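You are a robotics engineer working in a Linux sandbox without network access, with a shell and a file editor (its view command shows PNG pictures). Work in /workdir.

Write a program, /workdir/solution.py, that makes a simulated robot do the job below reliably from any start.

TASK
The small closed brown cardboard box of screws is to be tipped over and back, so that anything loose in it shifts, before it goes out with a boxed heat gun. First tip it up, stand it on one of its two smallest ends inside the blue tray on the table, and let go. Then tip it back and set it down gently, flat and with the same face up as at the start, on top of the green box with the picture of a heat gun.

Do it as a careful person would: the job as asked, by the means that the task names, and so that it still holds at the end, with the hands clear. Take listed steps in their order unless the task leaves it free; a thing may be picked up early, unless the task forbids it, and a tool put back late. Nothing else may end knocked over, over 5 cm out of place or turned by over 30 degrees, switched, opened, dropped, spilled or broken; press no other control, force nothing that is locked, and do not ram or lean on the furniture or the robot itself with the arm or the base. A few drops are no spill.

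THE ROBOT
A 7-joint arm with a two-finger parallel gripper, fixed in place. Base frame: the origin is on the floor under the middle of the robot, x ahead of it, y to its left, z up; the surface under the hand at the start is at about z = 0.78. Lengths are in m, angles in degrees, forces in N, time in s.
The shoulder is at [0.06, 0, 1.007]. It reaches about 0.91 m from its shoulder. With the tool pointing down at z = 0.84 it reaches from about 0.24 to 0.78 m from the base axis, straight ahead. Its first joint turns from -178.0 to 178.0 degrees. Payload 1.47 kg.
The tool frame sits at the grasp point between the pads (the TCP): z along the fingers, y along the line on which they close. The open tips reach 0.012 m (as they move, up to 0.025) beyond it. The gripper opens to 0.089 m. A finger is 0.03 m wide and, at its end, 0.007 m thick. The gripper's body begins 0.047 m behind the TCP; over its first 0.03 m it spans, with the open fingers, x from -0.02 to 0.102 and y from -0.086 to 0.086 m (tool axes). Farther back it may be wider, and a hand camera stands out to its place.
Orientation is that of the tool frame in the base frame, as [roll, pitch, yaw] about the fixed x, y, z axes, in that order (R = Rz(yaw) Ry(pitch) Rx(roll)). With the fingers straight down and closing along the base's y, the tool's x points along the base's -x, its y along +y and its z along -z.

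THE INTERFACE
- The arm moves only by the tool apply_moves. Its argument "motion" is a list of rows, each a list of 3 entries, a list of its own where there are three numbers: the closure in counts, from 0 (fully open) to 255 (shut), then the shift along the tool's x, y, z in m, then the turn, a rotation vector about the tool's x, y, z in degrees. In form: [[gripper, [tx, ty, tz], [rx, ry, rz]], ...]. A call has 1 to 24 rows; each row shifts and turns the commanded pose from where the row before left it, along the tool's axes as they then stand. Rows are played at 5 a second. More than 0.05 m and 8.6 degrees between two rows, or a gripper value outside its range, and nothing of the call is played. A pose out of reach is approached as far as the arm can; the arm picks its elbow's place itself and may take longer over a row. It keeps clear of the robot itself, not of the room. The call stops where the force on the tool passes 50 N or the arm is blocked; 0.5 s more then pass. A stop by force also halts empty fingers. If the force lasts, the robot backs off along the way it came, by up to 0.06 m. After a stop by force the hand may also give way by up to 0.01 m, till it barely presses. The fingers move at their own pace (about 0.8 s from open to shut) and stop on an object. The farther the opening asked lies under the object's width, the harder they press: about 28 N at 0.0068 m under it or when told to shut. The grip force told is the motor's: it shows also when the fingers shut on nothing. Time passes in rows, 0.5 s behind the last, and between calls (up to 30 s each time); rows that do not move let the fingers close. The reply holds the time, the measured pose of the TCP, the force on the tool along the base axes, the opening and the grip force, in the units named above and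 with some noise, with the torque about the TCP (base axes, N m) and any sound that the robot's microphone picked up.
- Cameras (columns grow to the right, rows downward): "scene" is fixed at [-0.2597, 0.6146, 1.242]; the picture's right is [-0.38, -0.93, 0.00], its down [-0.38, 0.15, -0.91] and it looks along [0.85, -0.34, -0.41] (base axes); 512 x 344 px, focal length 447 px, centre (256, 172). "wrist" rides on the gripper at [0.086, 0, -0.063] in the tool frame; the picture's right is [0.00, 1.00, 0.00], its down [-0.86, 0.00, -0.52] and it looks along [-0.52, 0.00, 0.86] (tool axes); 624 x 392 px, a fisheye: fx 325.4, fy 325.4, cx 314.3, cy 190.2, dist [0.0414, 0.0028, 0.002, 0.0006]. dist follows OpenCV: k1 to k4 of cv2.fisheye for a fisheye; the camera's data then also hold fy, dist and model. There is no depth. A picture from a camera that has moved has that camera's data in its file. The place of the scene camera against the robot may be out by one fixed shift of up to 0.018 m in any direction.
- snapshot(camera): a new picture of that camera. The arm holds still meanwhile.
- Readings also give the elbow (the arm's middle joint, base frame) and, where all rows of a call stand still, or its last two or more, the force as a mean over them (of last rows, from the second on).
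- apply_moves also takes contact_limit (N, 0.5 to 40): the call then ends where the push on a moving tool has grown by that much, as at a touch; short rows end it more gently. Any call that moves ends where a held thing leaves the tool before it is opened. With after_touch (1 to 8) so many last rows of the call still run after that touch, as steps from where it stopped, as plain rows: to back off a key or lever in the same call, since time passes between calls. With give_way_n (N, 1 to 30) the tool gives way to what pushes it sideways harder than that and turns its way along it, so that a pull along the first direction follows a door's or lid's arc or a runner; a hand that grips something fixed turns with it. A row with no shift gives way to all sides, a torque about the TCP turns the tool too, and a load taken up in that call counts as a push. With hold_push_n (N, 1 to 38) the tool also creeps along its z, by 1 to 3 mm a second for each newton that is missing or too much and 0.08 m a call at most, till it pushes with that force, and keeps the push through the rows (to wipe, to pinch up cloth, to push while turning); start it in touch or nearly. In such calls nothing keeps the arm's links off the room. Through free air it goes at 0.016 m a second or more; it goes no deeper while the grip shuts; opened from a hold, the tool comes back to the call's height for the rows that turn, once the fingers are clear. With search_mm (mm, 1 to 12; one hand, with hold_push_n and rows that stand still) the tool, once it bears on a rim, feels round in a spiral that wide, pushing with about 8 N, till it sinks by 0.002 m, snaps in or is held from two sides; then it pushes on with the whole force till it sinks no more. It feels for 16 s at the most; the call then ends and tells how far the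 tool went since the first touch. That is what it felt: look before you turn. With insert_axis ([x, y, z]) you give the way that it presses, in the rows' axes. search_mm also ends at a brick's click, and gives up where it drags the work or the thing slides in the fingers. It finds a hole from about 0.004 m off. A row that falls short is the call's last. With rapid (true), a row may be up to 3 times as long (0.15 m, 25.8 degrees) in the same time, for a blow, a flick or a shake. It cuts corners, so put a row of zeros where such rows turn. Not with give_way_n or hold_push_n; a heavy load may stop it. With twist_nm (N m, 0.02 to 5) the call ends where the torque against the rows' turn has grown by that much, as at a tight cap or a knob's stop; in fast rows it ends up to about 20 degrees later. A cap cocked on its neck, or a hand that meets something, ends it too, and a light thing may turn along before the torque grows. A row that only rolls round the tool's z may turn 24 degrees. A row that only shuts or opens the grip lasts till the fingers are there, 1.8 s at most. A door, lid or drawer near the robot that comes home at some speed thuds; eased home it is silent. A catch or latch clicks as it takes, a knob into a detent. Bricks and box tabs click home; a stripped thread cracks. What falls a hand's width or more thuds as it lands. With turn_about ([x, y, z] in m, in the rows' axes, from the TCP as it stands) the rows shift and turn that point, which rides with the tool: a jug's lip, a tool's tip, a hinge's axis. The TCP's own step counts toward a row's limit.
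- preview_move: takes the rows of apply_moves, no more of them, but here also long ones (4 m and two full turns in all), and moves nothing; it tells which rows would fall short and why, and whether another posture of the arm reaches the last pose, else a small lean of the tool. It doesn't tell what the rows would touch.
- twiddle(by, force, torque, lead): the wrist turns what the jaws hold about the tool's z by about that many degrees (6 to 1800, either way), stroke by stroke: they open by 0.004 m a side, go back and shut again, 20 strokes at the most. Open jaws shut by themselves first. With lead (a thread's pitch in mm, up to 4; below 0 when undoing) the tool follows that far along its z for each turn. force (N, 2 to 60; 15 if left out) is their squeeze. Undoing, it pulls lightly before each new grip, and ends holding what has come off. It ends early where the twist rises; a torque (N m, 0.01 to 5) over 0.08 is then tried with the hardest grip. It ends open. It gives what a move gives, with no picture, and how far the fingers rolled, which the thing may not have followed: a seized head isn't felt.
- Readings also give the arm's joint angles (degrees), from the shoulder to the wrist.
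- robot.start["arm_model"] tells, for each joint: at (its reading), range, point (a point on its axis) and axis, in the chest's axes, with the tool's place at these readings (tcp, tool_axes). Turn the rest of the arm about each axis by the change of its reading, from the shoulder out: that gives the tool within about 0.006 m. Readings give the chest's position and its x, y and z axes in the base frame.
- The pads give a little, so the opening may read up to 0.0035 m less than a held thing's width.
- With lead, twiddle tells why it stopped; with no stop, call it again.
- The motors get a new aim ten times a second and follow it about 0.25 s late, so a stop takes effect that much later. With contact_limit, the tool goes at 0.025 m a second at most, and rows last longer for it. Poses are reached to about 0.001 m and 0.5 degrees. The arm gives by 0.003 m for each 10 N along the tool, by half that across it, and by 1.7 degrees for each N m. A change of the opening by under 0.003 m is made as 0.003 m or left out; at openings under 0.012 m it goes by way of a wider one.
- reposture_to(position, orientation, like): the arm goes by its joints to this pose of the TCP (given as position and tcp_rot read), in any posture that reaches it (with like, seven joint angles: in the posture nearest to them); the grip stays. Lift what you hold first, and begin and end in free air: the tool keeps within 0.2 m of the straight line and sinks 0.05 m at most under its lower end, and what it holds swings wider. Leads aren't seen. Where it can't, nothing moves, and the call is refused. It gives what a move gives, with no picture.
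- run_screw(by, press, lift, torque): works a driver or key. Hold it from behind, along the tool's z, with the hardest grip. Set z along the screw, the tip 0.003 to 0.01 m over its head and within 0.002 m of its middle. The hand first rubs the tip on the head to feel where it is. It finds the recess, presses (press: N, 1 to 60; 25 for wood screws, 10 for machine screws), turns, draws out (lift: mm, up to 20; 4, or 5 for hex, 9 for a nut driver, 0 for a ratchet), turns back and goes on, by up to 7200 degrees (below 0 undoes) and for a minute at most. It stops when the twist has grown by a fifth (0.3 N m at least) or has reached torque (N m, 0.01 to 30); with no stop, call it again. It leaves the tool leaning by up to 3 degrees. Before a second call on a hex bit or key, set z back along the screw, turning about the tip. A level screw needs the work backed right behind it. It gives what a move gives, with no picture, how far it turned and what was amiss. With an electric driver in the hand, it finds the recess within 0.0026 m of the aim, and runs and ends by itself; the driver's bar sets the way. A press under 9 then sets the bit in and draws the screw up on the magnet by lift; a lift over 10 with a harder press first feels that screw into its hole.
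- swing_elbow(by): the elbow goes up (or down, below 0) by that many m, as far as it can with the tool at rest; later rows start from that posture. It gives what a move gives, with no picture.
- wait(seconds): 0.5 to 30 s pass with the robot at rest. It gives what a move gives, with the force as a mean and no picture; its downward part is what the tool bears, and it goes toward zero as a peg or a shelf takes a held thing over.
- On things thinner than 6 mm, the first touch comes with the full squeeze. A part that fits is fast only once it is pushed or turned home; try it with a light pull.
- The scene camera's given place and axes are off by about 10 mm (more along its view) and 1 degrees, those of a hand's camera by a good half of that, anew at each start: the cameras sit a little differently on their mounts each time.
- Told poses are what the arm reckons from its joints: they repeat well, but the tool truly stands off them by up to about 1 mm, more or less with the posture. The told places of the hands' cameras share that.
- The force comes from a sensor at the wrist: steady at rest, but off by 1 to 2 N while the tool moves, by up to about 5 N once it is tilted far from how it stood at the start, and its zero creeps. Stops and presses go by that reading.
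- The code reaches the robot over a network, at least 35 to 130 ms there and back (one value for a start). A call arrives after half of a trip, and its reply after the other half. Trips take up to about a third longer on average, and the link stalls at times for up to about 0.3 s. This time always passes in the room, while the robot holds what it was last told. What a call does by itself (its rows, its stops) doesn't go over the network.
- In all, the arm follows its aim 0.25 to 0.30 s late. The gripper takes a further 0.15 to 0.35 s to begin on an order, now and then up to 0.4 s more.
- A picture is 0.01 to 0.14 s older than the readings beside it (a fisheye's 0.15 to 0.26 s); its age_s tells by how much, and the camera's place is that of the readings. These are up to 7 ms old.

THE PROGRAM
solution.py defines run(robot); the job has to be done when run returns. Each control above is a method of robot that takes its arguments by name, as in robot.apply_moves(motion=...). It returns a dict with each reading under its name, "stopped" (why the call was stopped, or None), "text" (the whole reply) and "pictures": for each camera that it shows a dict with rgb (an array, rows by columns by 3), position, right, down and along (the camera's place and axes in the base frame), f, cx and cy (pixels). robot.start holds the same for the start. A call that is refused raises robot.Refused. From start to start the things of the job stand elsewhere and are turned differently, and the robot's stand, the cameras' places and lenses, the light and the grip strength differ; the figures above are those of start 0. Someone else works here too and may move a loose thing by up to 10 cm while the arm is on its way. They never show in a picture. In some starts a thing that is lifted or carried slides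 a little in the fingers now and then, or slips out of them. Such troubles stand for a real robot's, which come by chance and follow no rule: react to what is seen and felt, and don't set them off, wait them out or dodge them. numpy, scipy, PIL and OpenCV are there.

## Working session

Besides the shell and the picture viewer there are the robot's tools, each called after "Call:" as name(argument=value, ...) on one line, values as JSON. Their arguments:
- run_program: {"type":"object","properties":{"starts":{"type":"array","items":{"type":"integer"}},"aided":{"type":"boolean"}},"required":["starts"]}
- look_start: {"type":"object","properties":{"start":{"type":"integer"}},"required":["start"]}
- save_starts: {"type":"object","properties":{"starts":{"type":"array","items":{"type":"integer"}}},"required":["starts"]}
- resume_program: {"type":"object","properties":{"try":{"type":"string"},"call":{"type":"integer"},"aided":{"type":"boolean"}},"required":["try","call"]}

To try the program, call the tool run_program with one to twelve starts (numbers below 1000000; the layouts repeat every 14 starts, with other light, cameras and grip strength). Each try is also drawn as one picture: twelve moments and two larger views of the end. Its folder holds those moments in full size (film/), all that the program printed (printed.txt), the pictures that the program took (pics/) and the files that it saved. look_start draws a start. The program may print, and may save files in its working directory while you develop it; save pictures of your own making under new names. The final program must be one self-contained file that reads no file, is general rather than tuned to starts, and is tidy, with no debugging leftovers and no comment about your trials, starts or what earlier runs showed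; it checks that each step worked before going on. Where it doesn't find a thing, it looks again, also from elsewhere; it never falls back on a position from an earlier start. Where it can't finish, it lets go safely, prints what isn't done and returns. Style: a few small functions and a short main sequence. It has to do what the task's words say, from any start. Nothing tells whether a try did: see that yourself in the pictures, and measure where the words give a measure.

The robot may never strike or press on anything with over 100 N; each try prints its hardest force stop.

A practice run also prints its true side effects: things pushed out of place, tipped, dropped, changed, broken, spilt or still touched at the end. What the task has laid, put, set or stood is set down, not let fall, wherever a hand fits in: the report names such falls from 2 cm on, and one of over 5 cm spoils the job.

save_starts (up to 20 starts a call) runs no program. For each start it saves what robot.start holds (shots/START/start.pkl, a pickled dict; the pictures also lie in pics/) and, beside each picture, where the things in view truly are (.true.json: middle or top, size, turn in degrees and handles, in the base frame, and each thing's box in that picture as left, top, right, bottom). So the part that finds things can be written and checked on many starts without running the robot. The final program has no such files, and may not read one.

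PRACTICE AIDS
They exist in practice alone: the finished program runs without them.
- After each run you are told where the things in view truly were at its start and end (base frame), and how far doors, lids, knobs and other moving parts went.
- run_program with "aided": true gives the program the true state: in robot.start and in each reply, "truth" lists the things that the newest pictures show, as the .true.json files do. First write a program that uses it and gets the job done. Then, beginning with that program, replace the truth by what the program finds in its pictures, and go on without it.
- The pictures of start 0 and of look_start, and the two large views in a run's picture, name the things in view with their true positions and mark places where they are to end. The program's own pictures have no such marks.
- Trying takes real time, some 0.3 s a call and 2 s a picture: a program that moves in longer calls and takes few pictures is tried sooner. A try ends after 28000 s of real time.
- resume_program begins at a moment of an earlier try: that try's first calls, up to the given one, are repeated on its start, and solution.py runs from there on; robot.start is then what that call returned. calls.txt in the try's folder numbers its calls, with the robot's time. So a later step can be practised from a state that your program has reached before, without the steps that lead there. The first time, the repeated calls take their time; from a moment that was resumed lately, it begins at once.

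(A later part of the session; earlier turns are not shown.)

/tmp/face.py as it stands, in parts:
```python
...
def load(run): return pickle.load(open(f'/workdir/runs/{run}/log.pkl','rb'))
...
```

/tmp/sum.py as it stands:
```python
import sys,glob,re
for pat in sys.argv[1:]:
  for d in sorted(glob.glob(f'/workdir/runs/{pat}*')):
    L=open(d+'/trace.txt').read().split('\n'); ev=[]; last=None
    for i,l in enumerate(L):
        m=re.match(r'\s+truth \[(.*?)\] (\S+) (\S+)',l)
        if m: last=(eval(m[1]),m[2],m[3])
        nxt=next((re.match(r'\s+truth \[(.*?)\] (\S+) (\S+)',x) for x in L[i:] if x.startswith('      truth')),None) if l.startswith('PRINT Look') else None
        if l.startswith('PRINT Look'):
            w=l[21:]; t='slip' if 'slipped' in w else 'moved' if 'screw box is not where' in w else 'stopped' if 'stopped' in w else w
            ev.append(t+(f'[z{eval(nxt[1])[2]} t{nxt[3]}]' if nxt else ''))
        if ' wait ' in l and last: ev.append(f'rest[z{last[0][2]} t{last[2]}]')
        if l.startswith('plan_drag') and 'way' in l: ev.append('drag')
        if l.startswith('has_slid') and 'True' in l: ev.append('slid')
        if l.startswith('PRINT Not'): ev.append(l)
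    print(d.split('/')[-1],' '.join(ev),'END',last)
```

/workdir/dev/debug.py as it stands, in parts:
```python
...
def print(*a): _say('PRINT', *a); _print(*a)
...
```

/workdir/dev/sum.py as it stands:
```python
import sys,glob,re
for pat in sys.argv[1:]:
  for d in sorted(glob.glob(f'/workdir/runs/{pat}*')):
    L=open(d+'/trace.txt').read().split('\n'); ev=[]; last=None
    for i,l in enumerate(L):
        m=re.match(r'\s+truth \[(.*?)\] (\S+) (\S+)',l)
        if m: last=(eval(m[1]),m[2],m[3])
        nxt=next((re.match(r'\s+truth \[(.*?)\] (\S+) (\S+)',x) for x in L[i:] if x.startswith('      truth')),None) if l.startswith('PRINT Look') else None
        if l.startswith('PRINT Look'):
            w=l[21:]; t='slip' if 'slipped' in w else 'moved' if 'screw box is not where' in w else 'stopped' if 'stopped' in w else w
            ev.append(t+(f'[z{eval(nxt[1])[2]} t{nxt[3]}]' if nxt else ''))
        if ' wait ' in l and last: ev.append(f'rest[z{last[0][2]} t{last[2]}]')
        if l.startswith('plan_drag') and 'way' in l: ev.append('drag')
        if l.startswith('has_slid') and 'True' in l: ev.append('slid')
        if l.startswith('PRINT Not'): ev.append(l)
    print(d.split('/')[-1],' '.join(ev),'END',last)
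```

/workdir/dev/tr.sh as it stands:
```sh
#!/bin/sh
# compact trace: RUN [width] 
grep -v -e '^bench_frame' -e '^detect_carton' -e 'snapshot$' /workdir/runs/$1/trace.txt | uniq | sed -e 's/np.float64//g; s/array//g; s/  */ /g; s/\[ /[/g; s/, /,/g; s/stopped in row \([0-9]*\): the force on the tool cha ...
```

Call:
run_program(starts=[86,89,93,94,95,96,97,98,99,100,101,102], aided=true)

```text
start 86: the program ran to its end; ended at 198 s after 95 calls; force stops 0; side effects: none; picture: runs/017_start86/film.png
truly, at the start (base frame, m): small screw box middle [0.211, 0.414, 0.797], turned -77.0 degrees; parts tray top [0.442, 0.203, 0.784], turned 60.0 degrees; sample heat gun box middle [0.605, -0.01, 0.82], turned 43.0 degrees; parts tray middle [0.442, 0.203, 0.84], turned 60.0 degrees
truly, at the end (base frame, m): small screw box middle [0.602, -0.013, 0.877], turned 89.0 degrees; sample heat gun box middle [0.605, -0.01, 0.82], turned 43.0 degrees; parts tray middle [0.442, 0.203, 0.84], turned 60.0 degrees; parts tray middle [0.879, -0.186, 0.84], turned -43.0 degrees
Looking again: the screw box slipped out of the fingers.
Looking again: the screw box slipped out of the fingers.
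Looking again: the arm was stopped on its way.
Done: the screw box stood on end in the tray and now lies on the heat gun box.
It fell on the way, so which face is up was judged from how it rolled.

start 89: the program ran to its end; ended at 257 s after 119 calls; force stops 0; side effects: none; picture: runs/017_start89/film.png
truly, at the start (base frame, m): small screw box middle [0.207, 0.47, 0.797], turned 178.0 degrees; parts tray top [0.395, 0.26, 0.784], turned -97.0 degrees; sample heat gun box middle [0.675, -0.009, 0.82], turned -140.0 degrees; parts tray middle [0.395, 0.26, 0.84], turned -97.0 degrees
truly, at the end (base frame, m): small screw box middle [0.657, -0.022, 0.877], turned 134.0 degrees; parts tray top [0.395, 0.26, 0.784], turned -97.0 degrees; sample heat gun box middle [0.675, -0.009, 0.82], turned -140.0 degrees; parts tray middle [0.892, -0.199, 0.84], turned -43.0 degrees; parts tray middle [0.395, 0.26, 0.84], turned -97.0 degrees
truly, parts that move: heat gun switch slides from 0 (shut) to 16 (open) mm: 0 at the start, 0 to 0 on the way, 0 at the end
Looking again: the screw box slipped out of the fingers.
Looking again: the screw box slipped out of the fingers.
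Done: the screw box stood on end in the tray and now lies on the heat gun box.
It fell on the way, so which face is up was judged from how it rolled.

start 93: the program ran to its end; ended at 307 s after 141 calls; force stops 0; side effects: none; picture: runs/017_start93/film.png
truly, at the start (base frame, m): small screw box middle [0.228, 0.438, 0.797], turned -137.0 degrees; sample heat gun box middle [0.692, 0.072, 0.82], turned -135.0 degrees; parts tray middle [0.543, 0.34, 0.84], turned -39.0 degrees
truly, at the end (base frame, m): small screw box middle [0.682, 0.062, 0.877], turned 127.0 degrees; parts tray top [0.543, 0.34, 0.784], turned -39.0 degrees; sample heat gun box middle [0.692, 0.072, 0.82], turned -135.0 degrees; parts tray middle [0.904, -0.14, 0.84], turned -43.0 degrees; parts tray middle [0.543, 0.34, 0.84], turned -39.0 degrees
Looking again: the screw box is not where it was.
Looking again: the screw box slipped out of the fingers.
Looking again: the screw box slipped out of the fingers.
Looking again: the screw box slipped out of the fingers.
Done: the screw box stood on end in the tray and now lies on the heat gun box.
It fell on the way, so which face is up was judged from how it rolled.

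start 94: the program ran to its end; ended at 387 s after 176 calls; force stops 0; side effects: none; picture: runs/017_start94/film.png
truly, at the start (base frame, m): small screw box middle [0.38, 0.548, 0.797], turned 73.0 degrees; sample heat gun box middle [0.693, 0.035, 0.82], turned 48.0 degrees; parts tray middle [0.433, 0.248, 0.84], turned -136.0 degrees
truly, at the end (base frame, m): small screw box middle [0.667, 0.035, 0.877], turned -87.0 degrees; sample heat gun box middle [0.693, 0.035, 0.82], turned 48.0 degrees; parts tray middle [0.433, 0.248, 0.84], turned -136.0 degrees; parts tray middle [0.921, -0.158, 0.84], turned -43.0 degrees
Looking again: the screw box slipped out of the fingers.
Looking again: the screw box slipped out of the fingers.
Looking again: the screw box slipped out of the fingers.
Looking again: the screw box slipped out of the fingers.
Done: the screw box stood on end in the tray and now lies on the heat gun box.
It fell on the way, so which face is up was judged from how it rolled.

start 95: the program ran to its end; ended at 178 s after 85 calls; force stops 0; side effects: none; picture: runs/017_start95/film.png
truly, at the start (base frame, m): small screw box middle [0.125, 0.695, 0.797], turned -135.0 degrees; parts tray top [0.265, 0.477, 0.784], turned -51.0 degrees; sample heat gun box middle [0.528, 0.306, 0.82], turned -135.0 degrees; parts tray middle [0.74, 0.094, 0.84], turned -43.0 degrees; parts tray middle [0.265, 0.477, 0.84], turned -51.0 degrees
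truly, at the end (base frame, m): small screw box middle [0.53, 0.309, 0.877], turned 93.0 degrees; sample heat gun box middle [0.528, 0.306, 0.82], turned -135.0 degrees; parts tray middle [0.265, 0.477, 0.84], turned -51.0 degrees; parts tray middle [0.74, 0.094, 0.84], turned -43.0 degrees
truly, parts that move: heat gun switch slides from 0 (shut) to 16 (open) mm: 0 at the start, 0 to 0 on the way, 0 at the end
Looking again: the arm was stopped on its way.
Done: the screw box stood on end in the tray and now lies on the heat gun box.

start 96: the program ran to its end; ended at 375 s after 176 calls; force stops 0; side effects: none; picture: runs/017_start96/film.png
truly, at the start (base frame, m): small screw box middle [0.239, 0.615, 0.797], turned 57.0 degrees; parts tray top [0.392, 0.443, 0.784], turned -44.0 degrees; sample heat gun box middle [0.578, 0.177, 0.82], turned 44.0 degrees; parts tray middle [0.392, 0.443, 0.84], turned -44.0 degrees
truly, at the end (base frame, m): small screw box middle [0.578, 0.177, 0.877], turned 109.0 degrees; parts tray top [0.392, 0.443, 0.784], turned -44.0 degrees; sample heat gun box middle [0.578, 0.177, 0.82], turned 44.0 degrees; parts tray middle [0.816, 0.019, 0.84], turned -43.0 degrees; parts tray middle [0.392, 0.443, 0.84], turned -44.0 degrees
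truly, parts that move: heat gun switch slides from 0 (shut) to 16 (open) mm: 0 at the start, 0 to 0 on the way, 0 at the end
Looking again: the screw box slipped out of the fingers.
Looking again: the screw box slipped out of the fingers.
Looking again: the screw box slipped out of the fingers.
Looking again: the screw box slipped out of the fingers.
Done: the screw box stood on end in the tray and now lies on the heat gun box.
It fell on the way, so which face is up was judged from how it rolled.

start 97: the program ran to its end; ended at 362 s after 180 calls; force stops 0; side effects: none; picture: runs/017_start97/film.png
truly, at the start (base frame, m): small screw box middle [0.196, 0.554, 0.797], turned -66.0 degrees; parts tray top [0.341, 0.371, 0.784], turned -151.0 degrees; sample heat gun box middle [0.568, 0.196, 0.82], turned -135.0 degrees; parts tray middle [0.341, 0.371, 0.84], turned -151.0 degrees; parts tray middle [0.78, -0.016, 0.84], turned -43.0 degrees
truly, at the end (base frame, m): small screw box middle [0.573, 0.201, 0.877], turned -38.0 degrees; parts tray top [0.341, 0.371, 0.784], turned -151.0 degrees; sample heat gun box middle [0.568, 0.196, 0.82], turned -135.0 degrees; parts tray middle [0.341, 0.371, 0.84], turned -151.0 degrees; parts tray middle [0.782, -0.017, 0.84], turned -43.0 degrees
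truly, parts that move: heat gun switch slides from 0 (shut) to 16 (open) mm: 0 at the start, 0 to 0 on the way, 0 at the end
Looking again: the screw box slipped out of the fingers.
Looking again: the screw box slipped out of the fingers.
Looking again: the arm was stopped on its way.
Looking again: the arm was stopped on its way.
Looking again: the screw box is not where it was.
Looking again: the screw box is not where it was.
Looking again: the screw box is not where it was.
Done: the screw box stood on end in the tray and now lies on the heat gun box.
It fell on the way, so which face is up was judged from how it rolled.

start 98: the program ran to its end; ended at 128 s after 60 calls; force stops 0; side effects: none; picture: runs/017_start98/film.png
truly, at the start (base frame, m): small screw box middle [0.291, 0.565, 0.797], turned 61.0 degrees; parts tray top [0.455, 0.348, 0.784], turned -152.0 degrees; sample heat gun box middle [0.66, 0.123, 0.82], turned 56.0 degrees; parts tray middle [0.455, 0.348, 0.84], turned -152.0 degrees
truly, at the end (base frame, m): small screw box middle [0.659, 0.124, 0.877], turned -109.0 degrees; sample heat gun box middle [0.66, 0.123, 0.82], turned 56.0 degrees; parts tray middle [0.455, 0.348, 0.84], turned -152.0 degrees; parts tray middle [0.868, -0.104, 0.84], turned -43.0 degrees
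Looking again: the screw box is not where it was.
Done: the screw box stood on end in the tray and now lies on the heat gun box.

start 99: the program ran to its end; ended at 145 s after 69 calls; force stops 0; side effects: none; picture: runs/017_start99/film.png
truly, at the start (base frame, m): small screw box middle [0.378, 0.542, 0.797], turned 6.0 degrees; parts tray top [0.47, 0.264, 0.784], turned -99.0 degrees; sample heat gun box middle [0.75, 0.014, 0.82], turned -135.0 degrees; parts tray middle [0.47, 0.264, 0.84], turned -99.0 degrees
truly, at the end (base frame, m): small screw box middle [0.753, 0.014, 0.877], turned -119.0 degrees; sample heat gun box middle [0.75, 0.014, 0.82], turned -135.0 degrees; parts tray middle [0.962, -0.198, 0.84], turned -43.0 degrees; parts tray middle [0.47, 0.264, 0.84], turned -99.0 degrees
Done: the screw box stood on end in the tray and now lies on the heat gun box.

start 100: the program ran to its end; ended at 105 s after 49 calls; force stops 0; side effects: none; picture: runs/017_start100/film.png
truly, at the start (base frame, m): small screw box middle [0.211, 0.414, 0.797], turned -77.0 degrees; parts tray top [0.442, 0.203, 0.784], turned 60.0 degrees; sample heat gun box middle [0.605, -0.01, 0.82], turned 43.0 degrees; parts tray middle [0.442, 0.203, 0.84], turned 60.0 degrees
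truly, at the end (base frame, m): small screw box middle [0.606, -0.008, 0.877], turned -166.0 degrees; sample heat gun box middle [0.605, -0.011, 0.82], turned 43.0 degrees; parts tray middle [0.442, 0.203, 0.84], turned 60.0 degrees; parts tray middle [0.879, -0.186, 0.84], turned -43.0 degrees
Done: the screw box stood on end in the tray and now lies on the heat gun box.

start 101: the program ran to its end; ended at 107 s after 49 calls; force stops 0; side effects: none; picture: runs/017_start101/film.png
truly, at the start (base frame, m): small screw box middle [0.246, 0.533, 0.797], turned 57.0 degrees; parts tray top [0.482, 0.39, 0.784], turned 21.0 degrees; sample heat gun box middle [0.695, 0.2, 0.82], turned -135.0 degrees; parts tray middle [0.482, 0.39, 0.84], turned 21.0 degrees
truly, at the end (base frame, m): small screw box middle [0.695, 0.202, 0.877], turned 77.0 degrees; sample heat gun box middle [0.695, 0.2, 0.82], turned -135.0 degrees; parts tray middle [0.482, 0.39, 0.84], turned 22.0 degrees; parts tray middle [0.907, -0.012, 0.84], turned -43.0 degrees
truly, parts that move: heat gun switch slides from 0 (shut) to 16 (open) mm: 0 at the start, 0 to 0 on the way, 0 at the end
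Done: the screw box stood on end in the tray and now lies on the heat gun box.

start 102: the program ran to its end; ended at 148 s after 70 calls; force stops 0; side effects: none; picture: runs/017_start102/film.png
truly, at the start (base frame, m): small screw box middle [0.133, 0.561, 0.797], turned -37.0 degrees; parts tray top [0.327, 0.463, 0.784], turned -129.0 degrees; sample heat gun box middle [0.549, 0.215, 0.82], turned -135.0 degrees; parts tray middle [0.327, 0.463, 0.84], turned -129.0 degrees
truly, at the end (base frame, m): small screw box middle [0.547, 0.218, 0.877], turned -96.0 degrees; sample heat gun box middle [0.549, 0.215, 0.82], turned -135.0 degrees; parts tray middle [0.327, 0.463, 0.84], turned -129.0 degrees; parts tray middle [0.761, 0.003, 0.84], turned -43.0 degrees
truly, parts that move: heat gun switch slides from 0 (shut) to 16 (open) mm: 0 at the start, 0 to 0 on the way, 0 at the end
Looking again: the screw box is not where it was.
Done: the screw box stood on end in the tray and now lies on the heat gun box.
```

```bash
cd /workdir/dev; python3 sum.py 017; grep -h -B4 -A2 "arm was stopped" /workdir/runs/017_start{86,95,97}/trace.txt | cut -c1-260
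```

```text
017_start100 rest[z0.834 t90] rest[z0.877 t0] END ((0.606, -0.008, 0.877), '-166.0', '0')
017_start101 rest[z0.834 t90] rest[z0.877 t0] END ((0.695, 0.202, 0.877), '77.0', '0')
017_start102 moved[z0.797 t0] drag rest[z0.834 t90] rest[z0.877 t0] END ((0.547, 0.218, 0.877), '-96.0', '0')
017_start86 slip[z0.797 t0] rest[z0.834 t90] slip[z0.801 t0] stopped[z0.801 t0] rest[z0.877 t0] END ((0.602, -0.013, 0.877), '89.0', '0')
017_start89 slip[z0.797 t180] drag slip[z0.801 t0] rest[z0.801 t0] slid rest[z0.834 t90] rest[z0.877 t180] END ((0.657, -0.022, 0.877), '134.0', '180')
017_start93 moved[z0.797 t0] slip[z0.815 t90] slid rest[z0.815 t90] slip[z0.819 t90] slip[z0.819 t90] rest[z0.834 t90] rest[z0.877 t0] END ((0.682, 0.062, 0.877), '127.0', '0')
017_start94 slip[z0.797 t0] slip[z0.801 t180] rest[z0.801 t180] slip[z0.802 t180] rest[z0.798 t180] rest[z0.834 t90] slid rest[z0.834 t90] slip[z0.801 t0] rest[z0.877 t0] END ((0.667, 0.035, 0.877), '-87.0', '0')
017_start95 rest[z0.797 t0] stopped[z0.797 t0] rest[z0.834 t90] rest[z0.877 t0] END ((0.53, 0.309, 0.877), '93.0', '0')
017_start96 rest[z0.797 t0] slip[z0.797 t0] slip[z0.797 t0] drag slip[z0.801 t0] rest[z0.801 t0] rest[z0.834 t90] slip[z0.801 t0] drag rest[z0.877 t0] END ((0.578, 0.177, 0.877), '109.0', '0')
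017_start97 slip[z0.801 t180] slip[z0.801 t180] stopped[z0.802 t180] rest[z0.797 t180] rest[z0.834 t90] stopped[z0.938 t0] moved[z0.91 t90] moved[z0.91 t90] moved[z0.91 t90] rest[z0.877 t0] END ((0.573, 0.201, 0.877), '-38.0', '0')
017_start98 moved[z0.797 t0] rest[z0.834 t90] rest[z0.877 t0] END ((0.659, 0.124, 0.877), '-109.0', '0')
017_start99 rest[z0.797 t0] rest[z0.834 t90] rest[z0.877 t0] END ((0.753, 0.014, 0.877), '-119.0', '0')
track (screw box) -> T([0.4157 0.229  0.8015] rv[   0.     0.  -173.6]) proof 0.88 0.1s
   #68 apply 3  138.8 [0.4154, 0.2296, 0.941] [179.7, -29.9, 96.7] [57, -15, -35, 140, 28, 47, -93] F [-0.3, -0.5, 0.2] 0.0885 0.0  
   #69 apply 7 6 144.1 [0.4162, 0.2287, 0.8364] [-180.0, -30.0, 96.7] [60, 2, -37, 142, 52, 39, -116] F [-0.8, -0.4, 2.4] 0.0889 0.2 stopped in row 5: the force on the tool changed by as much as was aske ["stopped in row 5: the force on the tool changed by as 
      truth [0.463, 0.25, 0.801] -175.0 0 in tool [-0.004  0.049  0.039]
PRINT Looking again: the arm was stopped on its way.
   #70 apply 9  146.4 [0.4158, 0.2287, 0.94] [180.0, -30.1, 96.7] [55, -14, -33, 139, 29, 48, -94] F [-0.3, -0.2, 0.2] 0.0885 0.0  
let_go () -> None  0.0s
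--
      truth [0.062, 0.683, 0.797] 142.0 0 in tool [-0.038  0.001  0.078]
track (screw box) -> T([0.0605 0.6831 0.7975] rv[  0.    0.  -38.5]) proof 0.95 0.1s
   #38 apply 3  78.7 [0.0427, 0.6605, 0.8777] [179.8, -44.9, 51.8] [115, 30, -21, 105, -58, 25, 97] F [0.0, 0.3, 0.0] 0.0884 0.0  
   #39 apply 5 6 80.2 [0.043, 0.661, 0.8622] [179.9, -44.9, 51.7] [115, 32, -22, 105, -60, 24, 99] F [0.0, 0.0, -0.1] 0.0884 0.1 stopped in row 1: the arm was blocked (arm near the robot's body); the ['stops so far: 1', "stopped in row 1: the arm was blocked (
PRINT Looking again: the arm was stopped on its way.
   #40 apply 7  82.2 [0.0427, 0.661, 0.9322] [179.9, -44.9, 51.8] [113, 24, -18, 105, -54, 30, 89] F [-0.2, 0.0, -0.4] 0.0884 0.0  ['stops so far: 1']
let_go () -> None  0.0s
--
      truth [0.338, 0.339, 0.801] 148.0 180 in tool [ 0.044 -0.     0.135]
track (screw box) -> T([0.3371 0.3389 0.8015] rv[180.    0.  -32.2]) proof 0.95 0.1s
   #54 apply 3  106.2 [0.3518, 0.3624, 0.94] [-180.0, 29.9, 58.0] [44, 26, 11, 86, -6, 98, -2] F [0.4, -0.3, 0.0] 0.089 0.0  
   #55 apply 7 6 111.9 [0.3521, 0.3629, 0.8244] [-179.9, 30.1, 57.5] [44, 34, 11, 94, -8, 83, 0] F [0.5, -0.1, 0.3] 0.089 0.1 stopped in row 5: the force on the tool changed by as much as was aske ["stopped in row 5: the force on the tool changed by as much as
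PRINT Looking again: the arm was stopped on its way.
   #56 apply 10  114.4 [0.3521, 0.3627, 0.9401] [-179.9, 30.0, 57.5] [43, 26, 12, 86, -6, 98, -1] F [0.4, -0.3, 0.0] 0.089 0.1  
let_go () -> None  0.0s
--
has_slid () -> False T([-0.0055 -0.0002  0.0299] rv[-120.3    0.1   90.1]) 0.2s
lid_agreement () -> 0.72335565  0.0s
   #110 apply 9 8 237.7 [0.583, 0.1484, 0.948] [179.7, 59.3, -54.2] [12, 48, -27, 67, 59, 117, 42] F [0.0, 1.3, 2.4] 0.0685 24.8 stopped in row 5: the force on the tool changed by as much as was aske ["stopped in row 5: the force on the tool changed by as much
      truth [0.565, 0.173, 0.938] 36.0 0 in tool [-0.007  0.     0.031]
PRINT Looking again: the arm was stopped on its way.
   #111 snapshot
      truth [0.565, 0.173, 0.938] 36.0 0 in tool [-0.007  0.     0.031]
```

```bash
cd /workdir/dev; sh tr.sh 017_start97 190 | awk '/#9[0-9] /{p=1} p' | head -120
```

```text
 #90 11 191.4 [0.34,0.3689,0.9642] [-179.5,-52.4,22.8]  0.0685 24.4 
 truth [0.365,0.38,0.952] 113.0 179 in tool [0.007 -0. 0.029]
has_slid () -> False T([0.0073 -0.0006 0.0287] rv[-52.6 -0.3 90.2]) 0.1s
track (blue tray) -> T([0.3421 0.3707 0.84 ] rv[0. 0. 30.1]) proof 0.97 0.1s
 #92 15 8 196.8 [0.3392,0.3686,0.8923] [179.8,-22.8,22.8]  0.0685 24.1 
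 truth [0.355,0.376,0.868] 112.0 150 in tool [0.007 -0.001 0.029]
 #93 14 8 200.2 [0.3395,0.3676,0.8907] [179.7,37.3,22.8]  0.0685 23.6 
 truth [0.328,0.363,0.864] 113.0 90 in tool [0.006 -0. 0.029]
 #94 18 2.5 204.4 [0.3388,0.3676,0.8635] [-179.7,37.6,23.1]  0.0685 24.3 
 truth [0.327,0.363,0.836] 113.0 90 in tool [0.007 -0. 0.03 ]
 #95 17 2.5 205.8 [0.3391,0.3679,0.861] [-179.7,37.4,23.0]  0.0685 24.2 TOUCH 4
 truth [0.327,0.364,0.834] 113.0 90 in tool [0.006 -0.001 0.029]
 #96 6 208.2 [0.3391,0.3679,0.861] [-179.7,37.4,23.0]  0.0883 0.0 
 #97 8 210.4 [0.3388,0.3683,0.9402] [179.8,37.2,22.6]  0.0883 0.1 
 #98 wait 0 212.5 [0.3387,0.3683,0.94] [179.8,37.2,22.6]  0.0883 0.3 
 truth [0.327,0.364,0.834] 113.0 90 in tool [0.054 -0.001 0.092]
track  -> T([0.3252 0.3641 0.834 ] rv[90. -0. -66.9]) proof 0.94 0.1s
plan_transfer (carton_spots/0.96) -> (G(front[-0. -0. -1.] tilt 30.0 carry -60.0 up[0. 0. 1.] w0.07),way) 0.1s
 #100 12 215.8 [0.3172,0.3601,0.9406] [179.9,-29.9,23.1]  0.0883 0.1 
 truth [0.327,0.364,0.834] 113.0 90 in tool [-0.044 0. 0.098]
track  -> T([0.3268 0.3645 0.834 ] rv[90. 0. -67.]) proof 0.93 0.1s
 #102 3 217.3 [0.3179,0.361,0.9395] [179.8,-29.9,23.2]  0.0883 0.1 
 #103 5 6 221.4 [0.3175,0.3601,0.8621] [-179.9,-30.3,23.1]  0.0883 0.0 
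 #104 6 223.8 [0.3174,0.3602,0.8626] [-179.9,-30.3,23.1]  0.0685 25.1 
 truth [0.327,0.365,0.834] 113.0 90 in tool [-0.005 -0.001 0.03 ]
 #105 14 227.2 [0.3181,0.361,0.8918] [-179.8,25.5,23.3]  0.0685 24.7 
 truth [0.301,0.354,0.867] 113.0 34 in tool [-0.006 -0. 0.03 ]
 #106 14 230.6 [0.3172,0.3597,0.9655] [-179.8,60.0,23.1]  0.0685 25.2 
 truth [0.289,0.349,0.956] 113.0 0 in tool [-0.007 -0.001 0.031]
has_slid () -> False T([-0.0055 -0.0002 0.0299] rv[-120.3 0.1 90.1]) 0.2s
 #108 18 235.2 [0.5833,0.1485,0.966] [-179.4,59.6,-53.3]  0.0685 24.6 
 truth [0.566,0.173,0.956] 36.0 0 in tool [-0.007 -0. 0.031]
has_slid () -> False T([-0.0055 -0.0002 0.0299] rv[-120.3 0.1 90.1]) 0.2s
lid_agreement () -> 0.72335565 0.0s
 #110 9 8 237.7 [0.583,0.1484,0.948] [179.7,59.3,-54.2]  0.0685 24.8 TOUCH 5
 truth [0.565,0.173,0.938] 36.0 0 in tool [-0.007 0. 0.031]
PRINT Looking again: the arm was stopped on its way.
 truth [0.565,0.173,0.938] 36.0 0 in tool [-0.007 0. 0.031]
has_slid () -> False T([-0.0055 -0.0002 0.0299] rv[-120.3 0.1 90.1]) 0.2s
 #112 3 239.2 [0.5825,0.1472,0.9641] [-180.0,60.8,-54.3]  0.0685 24.9 
 truth [0.565,0.172,0.955] 36.0 1 in tool [-0.007 -0. 0.031]
has_slid () -> False T([-0.0055 -0.0002 0.0299] rv[-120.3 0.1 90.1]) 0.2s
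 #114 9 8 241.4 [0.5833,0.1492,0.949] [-179.8,59.9,-53.6]  0.0685 24.6 TOUCH 4
 truth [0.566,0.174,0.94] 36.0 0 in tool [-0.007 -0.001 0.031]
has_slid () -> False T([-0.0055 -0.0002 0.0299] rv[-120.3 0.1 90.1]) 0.1s
 truth [0.566,0.174,0.94] 36.0 0 in tool [-0.007 -0.001 0.031]
has_slid () -> False T([-0.0055 -0.0002 0.0299] rv[-120.3 0.1 90.1]) 0.1s
 #117 5 243.8 [0.5664,0.2051,0.9683] [179.6,60.2,-69.3]  0.0685 24.5 
 truth [0.555,0.233,0.959] 21.0 1 in tool [-0.007 0.001 0.031]
has_slid () -> False T([-0.0055 -0.0002 0.0299] rv[-120.3 0.1 90.1]) 0.1s
 #119 22 8 249.1 [0.5669,0.206,0.9693] [-180.0,-30.4,-69.2]  0.0685 24.8 
 truth [0.57,0.197,0.94] 21.0 90 in tool [-0.007 0. 0.03 ]
 #120 18 2.5 253.2 [0.5662,0.2063,0.9413] [179.9,-30.4,-68.7]  0.0685 24.9 
 truth [0.57,0.197,0.912] 21.0 90 in tool [-0.006 -0. 0.03 ]
 #121 18 2.5 255.9 [0.5657,0.2069,0.9329] [179.9,-30.4,-69.1]  0.0685 24.6 TOUCH 11
 truth [0.569,0.198,0.91] 21.0 90 in tool [-0.003 0. 0.025]
 #122 6 258.5 [0.5656,0.2069,0.933] [179.9,-30.4,-69.2]  0.089 0.1 
 #123 7 260.5 [0.5666,0.2058,1.0031] [179.9,-30.4,-69.2]  0.089 0.0 
let_go () -> None 1.6s
 #124 9 262.9 [0.4122,0.1419,1.1194] [-179.7,-0.1,-68.9]  0.089 0.1 
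 #125 repos 0 266.6 [0.2894,0.3029,1.12] [-179.9,-10.1,83.0]  0.089 0.0 
 #126 8 268.8 [0.2931,0.3074,1.0795] [179.9,-30.9,53.0]  0.089 0.1 
 truth [0.569,0.198,0.91] 21.0 90 in tool [-0.02 0.286 0.186]
search (blue tray) -> (T([0.3412 0.3721 0.84 ] rv[0. 0. 29.8]),.) 0.3s
 #128 11 271.9 [0.4951,0.167,1.0805] [-180.0,-31.3,21.0]  0.089 0.0 
 truth [0.569,0.198,0.91] 21.0 90 in tool [-0.02 -0.002 0.187]
search (heat gun box) -> (T([0.5698 0.1986 0.82 ] rv[0. 0. -136.]),.) 0.2s
 #130 3 273.3 [0.4948,0.1685,1.0806] [179.7,-30.9,21.1]  0.089 0.1 
 truth [0.569,0.198,0.91] 21.0 90 in tool [-0.019 -0.002 0.187]
search  -> (T([0.5686 0.1989 0.91 ] rv[90. 0. 20.6]),.) 0.5s
name_faces () -> T([0.5686 0.1989 0.91 ] rv[90. 0. -159.4]) last T([0.5696 0.1973 0.9043] rv[90.1 -0.2 -159.3]) fell False 0.0s
plan_transfer (carton_spots/0.96) -> (G(front[0. 0. 1.] tilt -37.5 carry 52.5 up[0. 0. 1.] w0.07),way) 0.1s
 #132 19 278.4 [0.5647,0.2091,1.0071] [-179.9,37.2,110.8]  0.089 0.1 
 truth [0.569,0.198,0.91] 21.0 90 in tool [0.049 0. 0.085]
track  -> None proof 0.29 0.1s
PRINT Looking again: the screw box is not where it was.
let_go () -> None 0.0s
 #134 9 281.0 [0.4113,0.1456,1.1201] [180.0,0.1,110.8]  0.089 0.1 
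 #135 repos 0 282.8 [0.2888,0.3031,1.1203] [179.9,-9.9,83.1]  0.089 0.0 
 #136 8 285.0 [0.2934,0.3086,1.0799] [-179.9,-31.2,52.6]  0.089 0.1 
 truth [0.569,0.198,0.91] 21.0 90 in tool [-0.02 0.286 0.186]
search (blue tray) -> (T([0.341 0.3716 0.84 ] rv[0. 0. 29.8]),.) 0.3s
 #138 11 288.1 [0.4953,0.1698,1.08] [180.0,-30.8,21.6]  0.089 0.0 
 truth [0.569,0.198,0.91] 21.0 90 in tool [-0.019 0.001 0.186]
search (heat gun box) -> (T([0.5708 0.1972 0.82 ] rv[0. 0. -136.]),.) 0.3s
 #140 3 289.5 [0.4943,0.1701,1.0799] [180.0,-30.8,21.1]  0.089 0.0 
 truth [0.569,0.198,0.91] 21.0 90 in tool [-0.019 0.001 0.187]
search  -> (T([0.5682 0.1989 0.91 ] rv[90. 0. 20.6]),.) 0.6s
name_faces () -> T([0.5682 0.1989 0.91 ] rv[90. 0. -159.4]) last T([0.5686 0.1989 0.91 ] rv[90. 0. -159.4]) fell False 0.0s
plan_transfer (carton_spots/0.96) -> (G(front[0. 0. 1.] tilt -37.5 carry 52.5 up[0. 0. 1.] w0.07),way) 0.1s
 #142 19 294.7 [0.5645,0.209,1.0084] [179.6,37.6,110.6]  0.089 0.1 
 truth [0.569,0.198,0.91] 21.0 90 in tool [0.051 -0. 0.085]
track  -> None proof 0.33 0.1s
PRINT Looking again: the screw box is not where it was.
let_go () -> None 0.0s
 #144 9 297.2 [0.4107,0.1453,1.1199] [179.8,-0.2,110.4]  0.089 0.1 
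 #145 repos 0 299.0 [0.2885,0.3032,1.1198] [179.8,-10.0,82.9]  0.089 0.0 
 #146 8 301.2 [0.2938,0.307,1.0807] [-179.6,-30.8,52.6]  0.089 0.1 
 truth [0.569,0.198,0.91] 21.0 90 in tool [-0.018 0.286 0.186]
search (blue tray) -> (T([0.3415 0.3718 0.84 ] rv[0. 0. 29.8]),.) 0.3s
 #148 11 304.3 [0.4961,0.169,1.0798] [-180.0,-31.3,21.5]  0.089 0.1 
 truth [0.569,0.198,0.91] 21.0 90 in tool [-0.021 -0. 0.186]
search (heat gun box) -> (T([0.5708 0.1962 0.82 ] rv[0. 0. -136.]),.) 0.3s
 #150 3 305.8 [0.4939,0.17,1.0801] [179.8,-30.9,21.1]  0.089 0.1 
 truth [0.569,0.198,0.91] 21.0 90 in tool [-0.019 0. 0.187]
search  -> (T([0.5682 0.1987 0.91 ] rv[90. 0. 20.5]),.) 0.5s
name_faces () -> T([0.5682 0.1987 0.91 ] rv[90. 0. -159.5]) last T([0.5682 0.1989 0.91 ] rv[90. 0. -159.4]) fell False 0.0s
plan_transfer (carton_spots/0.96) -> (G(front[0. 0. 1.] tilt -37.5 carry 52.5 up[0. 0. 1.] w0.07),way) 0.1s
 #152 19 310.8 [0.5641,0.209,1.0087] [179.8,37.2,110.4]  0.089 0.1 
 truth [0.569,0.198,0.91] 21.0 90 in tool [0.05 0. 0.086]
track  -> None proof 0.30 0.1s
PRINT Looking again: the screw box is not where it was.
let_go () -> None 0.0s
 #154 9 313.4 [0.4108,0.146,1.1202] [-179.8,0.3,110.5]  0.089 0.1 
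 #155 repos 0 315.2 [0.2894,0.3032,1.1204] [179.9,-10.0,83.1]  0.089 0.1 
 #156 8 317.4 [0.2934,0.3072,1.0797] [-179.9,-31.2,52.6]  0.089 0.1 
 truth [0.569,0.198,0.91] 21.0 90 in tool [-0.019 0.286 0.186]
search (blue tray) -> (T([0.3412 0.3718 0.84 ] rv[0. 0. 29.9]),.) 0.3s
 #158 11 320.5 [0.496,0.1682,1.0802] [-179.9,-30.7,20.9]  0.089 0.1 
 truth [0.569,0.198,0.91] 21.0 90 in tool [-0.019 -0.001 0.187]
```

```bash
cd /workdir/dev; sh tr.sh 017_start89 190 | grep -n -B12 -A3 name_faces | cut -c1-230 | head -90; grep -B6 -A1 "slipped" /workdir/runs/017_start89/trace.txt | cut -c1-200
```

```text
34-PRINT Looking again: the screw box slipped out of the fingers.
35- #25 6 52.0 [0.3534,0.3107,0.9645] [-179.9,29.7,110.4]  0.0888 0.1 
36-let_go () -> None 0.0s
37- #26 9 54.4 [0.3207,0.2757,1.1198] [-179.9,0.2,110.5]  0.0888 0.0 
38- #27 repos 0 55.9 [0.3592,0.2341,1.1198] [-180.0,-9.9,67.7]  0.0888 0.0 
39- #28 8 58.2 [0.3312,0.2114,1.0799] [-180.0,-31.1,38.1]  0.0888 0.1 
40-search (blue tray) -> (T([0.3938 0.2608 0.84 ] rv[0. 0. 83.3]),.) 0.5s
41- #30 14 62.2 [0.5964,-0.0063,1.0801] [-179.7,-30.9,-0.6]  0.0888 0.2 
42-search (heat gun box) -> (T([0.6747 -0.0066 0.82 ] rv[0. 0. -140.]),.) 0.3s
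43- #32 17 66.7 [0.2747,0.2651,1.0784] [179.9,-30.9,50.8]  0.0888 0.1 
44- #34 6 69.3 [0.1825,0.2515,1.0799] [-179.9,-31.1,64.0]  0.0888 0.1 
45-search  -> (T([0.2174 0.3244 0.7975] rv[0. 0. 177.3]),.) 1.3s
46:name_faces () -> T([0.2174 0.3244 0.7975] rv[180. 0. 177.3]) last T([0.3247 0.3269 0.9538] rv[-0.2 0.1 14.9]) fell True 0.0s
47-plan_transfer (tray_spots/0.96) -> None 0.0s
48-plan_transfer (bench_spots/0.00) -> None 0.0s
49-plan_transfer (bench_spots/0.96) -> None 0.0s
--
53- #37 10 75.6 [0.2032,0.336,0.9088] [179.6,0.3,64.3]  0.0303 0.0 
54-track  -> T([0.2181 0.323 0.7975] rv[180. 0. 176.7]) proof 0.95 0.1s
55- #39 4 5 79.1 [0.2027,0.3359,0.8551] [-179.8,-0.1,64.2]  0.0303 0.0 
56- #40 20 3 82.1 [0.2034,0.3359,0.8398] [-179.8,-0.1,64.2]  0.0303 0.1 TOUCH 12
57- truth [0.219,0.324,0.797] -3.0 180 in tool [-0.004 0.019 0.043]
58- #41 7 84.2 [0.1735,0.3629,0.8397] [179.7,-0.4,64.1]  0.0303 0.5 
59- truth [0.191,0.349,0.797] -3.0 180 in tool [-0.005 0.022 0.043]
60- #42 7 86.2 [0.1734,0.3621,0.9076] [-179.8,-0.2,64.1]  0.0303 0.1 
61- #43 6 89.1 [0.1734,0.3622,0.9075] [-179.8,-0.2,64.1]  0.0888 0.1 
62- #44 11 91.9 [0.1607,0.2753,1.0804] [-179.9,-30.9,70.0]  0.0888 0.1 
63- truth [0.191,0.349,0.797] -3.0 180 in tool [-0.077 0.004 0.284]
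64-search  -> (T([0.1888 0.3502 0.7975] rv[0. 0. -2.6]),.) 0.8s
65:name_faces () -> T([0.1888 0.3502 0.7975] rv[180. 0. 177.4]) last T([0.1886 0.35 0.7975] rv[179.9 0.6 176.6]) fell False 0.0s
66-plan_transfer (tray_spots/0.96) -> (G(front[0. 1. 0.] tilt -30.0 carry -30.0 up[0. 1. 0.] w0.07),way) 0.4s
67- #46 12 96.3 [0.1904,0.3778,0.8777] [179.7,29.9,87.3]  0.0888 0.2 
68- truth [0.191,0.349,0.797] -3.0 180 in tool [0.015 0.002 0.084]
--
84-let_go () -> None 0.0s
85- #57 9 116.6 [0.336,0.2605,1.1203] [-179.9,0.0,83.3]  0.0888 0.0 
86- #58 repos 0 117.8 [0.3598,0.2334,1.1202] [-179.9,-10.0,67.8]  0.0888 0.1 
87- #59 8 120.0 [0.3306,0.2111,1.0796] [180.0,-31.1,38.1]  0.0888 0.2 
88- truth [0.394,0.286,0.801] 158.0 0 in tool [-0.062 -0.02 0.288]
89-search (blue tray) -> (T([0.3938 0.2609 0.84 ] rv[0. 0. 83.3]),.) 0.3s
90- #61 14 123.9 [0.5949,-0.0051,1.0803] [-180.0,-31.2,-0.2]  0.0888 0.0 
91- truth [0.394,0.286,0.801] 158.0 0 in tool [-0.317 -0.29 0.134]
92-search (heat gun box) -> (T([0.6726 -0.0092 0.82 ] rv[0. 0. -140.]),.) 0.2s
93- #63 16 128.1 [0.2905,0.2419,1.0806] [179.8,-30.9,45.9]  0.0888 0.0 
94- truth [0.394,0.286,0.801] 158.0 0 in tool [-0.055 0.043 0.293]
95-search  -> (T([0.3924 0.2875 0.8015] rv[0. 0. -21.6]),.) 0.8s
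96:name_faces () -> T([0.3924 0.2875 0.8015] rv[180. 0. 158.4]) last T([0.3448 0.2971 0.954 ] rv[-179.9 0.1 174.5]) fell True 0.0s
97-plan_transfer (tray_spots/0.96) -> None 0.0s
98-plan_transfer (tray_spots/0.00) -> (G(front[-0. -1. -0.] tilt 15.0 carry 15.0 up[-0. -0. -1.] w0.07),way) 0.9s
99- #65 13 133.1 [0.3481,0.2676,1.0012] [179.7,-21.7,-43.0]  0.0888 0.0 
--
146- truth [0.39,0.235,0.842] 173.0 72 in tool [-0.017 0. 0.027]
147- #95 18 2.5 205.3 [0.3898,0.2332,0.8681] [-179.9,-34.7,82.8]  0.0684 24.9 TOUCH 5
148- truth [0.39,0.235,0.837] 173.0 72 in tool [-0.016 0. 0.027]
149- #96 6 207.8 [0.3898,0.2332,0.8681] [-179.9,-34.7,82.8]  0.0888 0.0 
150- truth [0.388,0.219,0.834] 173.0 90 in tool [-0.031 0. 0.02 ]
151- #97 7 209.8 [0.3899,0.2325,0.94] [179.9,-34.7,82.9]  0.0888 0.0 
152- #98 wait 0 211.9 [0.3898,0.2325,0.9399] [179.9,-34.7,82.9]  0.0888 0.1 
153- truth [0.388,0.219,0.834] 173.0 90 in tool [-0.071 -0. 0.079]
154-track  -> None proof 0.95 0.1s
155- #100 12 215.6 [0.3274,0.1984,1.0795] [179.8,-31.1,36.6]  0.0888 0.0 
156- truth [0.388,0.219,0.834] 173.0 90 in tool [-0.075 0.019 0.242]
157-search  -> (T([0.3866 0.2197 0.834 ] rv[90. 0. -6.4]),.) 0.6s
158:name_faces () -> T([0.3866 0.2197 0.834 ] rv[90. 0. 173.6]) last T([0.3923 0.2464 0.834 ] rv[90. 0. 172.9]) fell False 0.0s
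159-plan_transfer (carton_spots/0.96) -> (G(front[0. 0. 1.] tilt -30.0 carry 60.0 up[0. 0. 1.] w0.07),way) 0.1s
160- #102 14 219.9 [0.3877,0.23,0.9407] [-179.8,29.6,83.9]  0.0888 0.0 
161- truth [0.388,0.219,0.834] 173.0 90 in tool [0.043 0.002 0.098]
   #22 apply 12  46.6 [0.2088, 0.4954, 0.9643] [-179.9, 30.2, 89.5] [63, 39, 22, 63, -17, 110, -6] F [0.1, 0.2, -0.3] 0.0692 25.2  
      truth [0.208, 0.469, 0.953] 178.0 0 in tool [-0.017 -0.001  0.023]
   #23 snapshot
      truth [0.208, 0.469, 0.953] 178.0 0 in tool [-0.017 -0.001  0.023]
has_slid () -> False T([-0.0191 -0.0009  0.0238] rv[-150.1   -0.2   90.2]) 0.1s
   #24 apply 11  49.5 [0.3529, 0.3107, 0.9645] [-179.9, 29.6, 110.4] [40, 6, 19, 111, -24, 84, -43] F [0.1, -0.7, 0.3] 0.0588 0.1 stopped in row 8: the held thing left the tool; the commanded pose is 
PRINT Looking again: the screw box slipped out of the fingers.
   #25 apply 6  52.0 [0.3534, 0.3107, 0.9645] [-179.9, 29.7, 110.4] [40, 6, 19, 111, -25, 84, -43] F [0.3, 0.1, 0.2] 0.0888 0.1  
--
      truth [0.191, 0.349, 0.954] -3.0 180 in tool [-0.017  0.     0.022]
   #54 snapshot
      truth [0.191, 0.349, 0.954] -3.0 180 in tool [-0.017  0.     0.022]
has_slid () -> False T([-0.0194  0.0003  0.0238] rv[-29.9  -0.1 -90.1]) 0.1s
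   #55 apply 10  111.7 [0.391, 0.3124, 0.9651] [-179.7, 30.1, 83.4] [34, 19, 22, 94, -20, 96, -25] F [0.4, 0.0, 0.4] 0.0588 0.0 stopped in row 8: the held thing left the tool; the commanded pose is  [
      truth [0.394, 0.286, 0.801] 158.0 0 in tool [0.06  0.007 0.155]
PRINT Looking again: the screw box slipped out of the fingers.
   #56 apply 6  114.2 [0.3908, 0.3127, 0.9651] [-179.8, 30.1, 83.5] [34, 19, 22, 94, -20, 96, -25] F [0.3, 0.1, 0.3] 0.0888 0.0  
```

```bash
cd /workdir/dev; python3 - <<'EOF'
import pickle,cv2,numpy as np
L=pickle.load(open('/workdir/runs/017_start89/log.pkl','rb'))
sn=[i for i,l in enumerate(L) if l[0]=='snapshot']; print(sn)
ims=[]
for i in (18,23,50,54):
    i=min(s for s in sn if s>=i); im=L[i][2]['pictures']['wrist']['rgb'].copy(); t=[t for t in L[i][2]['truth'] if 'screw' in t['name']]
    cv2.putText(im,f'{i} {t[0]["yaw"]} {t[0]["tilt"]}' if t else str(i),(5,20),0,0.7,(255,255,0),2); ims.append(im)
cv2.imwrite('v.png',np.vstack([np.hstack(ims[:2]),np.hstack(ims[2:])])[...,::-1])
EOF
```

```text
[4, 6, 8, 10, 12, 14, 16, 19, 23, 29, 31, 33, 35, 38, 45, 47, 50, 54, 60, 62, 64, 67, 72, 74, 81, 84, 89, 91, 99, 101, 103, 109, 111, 118]
```

View /workdir/dev/v.png

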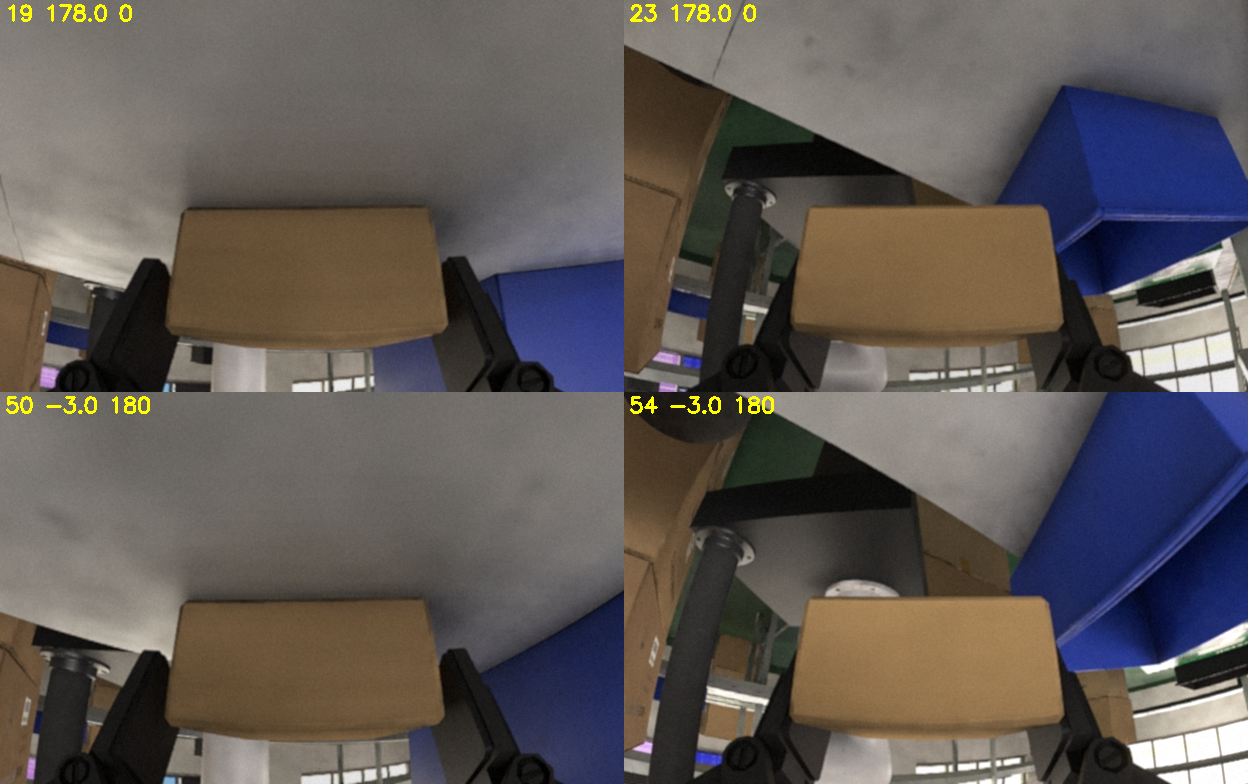

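```bash
cd /workdir/dev; cat > grain.py <<'EOF'
import pickle,cv2,numpy as np,sys
ims=[]
for a in sys.argv[1:]:
    run,ids=a.split(':'); L=pickle.load(open(f'/workdir/runs/{run}/log.pkl','rb'))
    sn=[i for i,l in enumerate(L) if l[0]=='snapshot']
    for i in map(int,ids.split(',')):
        i=min(s for s in sn if s>=i); im=L[i][2]['pictures']['wrist']['rgb'].astype(np.float32); t=[t for t in L[i][2]['truth'] if 'screw' in t['name']]
        g=np.log(im.sum(2)+5); d=cv2.GaussianBlur(g,(0,0),1.5)-cv2.GaussianBlur(g,(0,0),12)
        o=np.uint8(np.clip(128+d*3000,0,255)); o=np.dstack([o]*3).copy()
        cv2.putText(o,f'{run} {i} {t[0]["yaw"]} {t[0]["tilt"]}' if t else str(i),(5,20),0,0.7,(255,255,0),2); ims.append(o)
while len(ims)%2: ims.append(ims[0]*0)
cv2.imwrite('v.png',np.vstack([np.hstack(ims[i:i+2]) for i in range(0,len(ims),2)])[...,::-1])
EOF
python3 grain.py 017_start89:19,50 017_start97:84,88 017_start100:17,22
```

```text
(no output)
```

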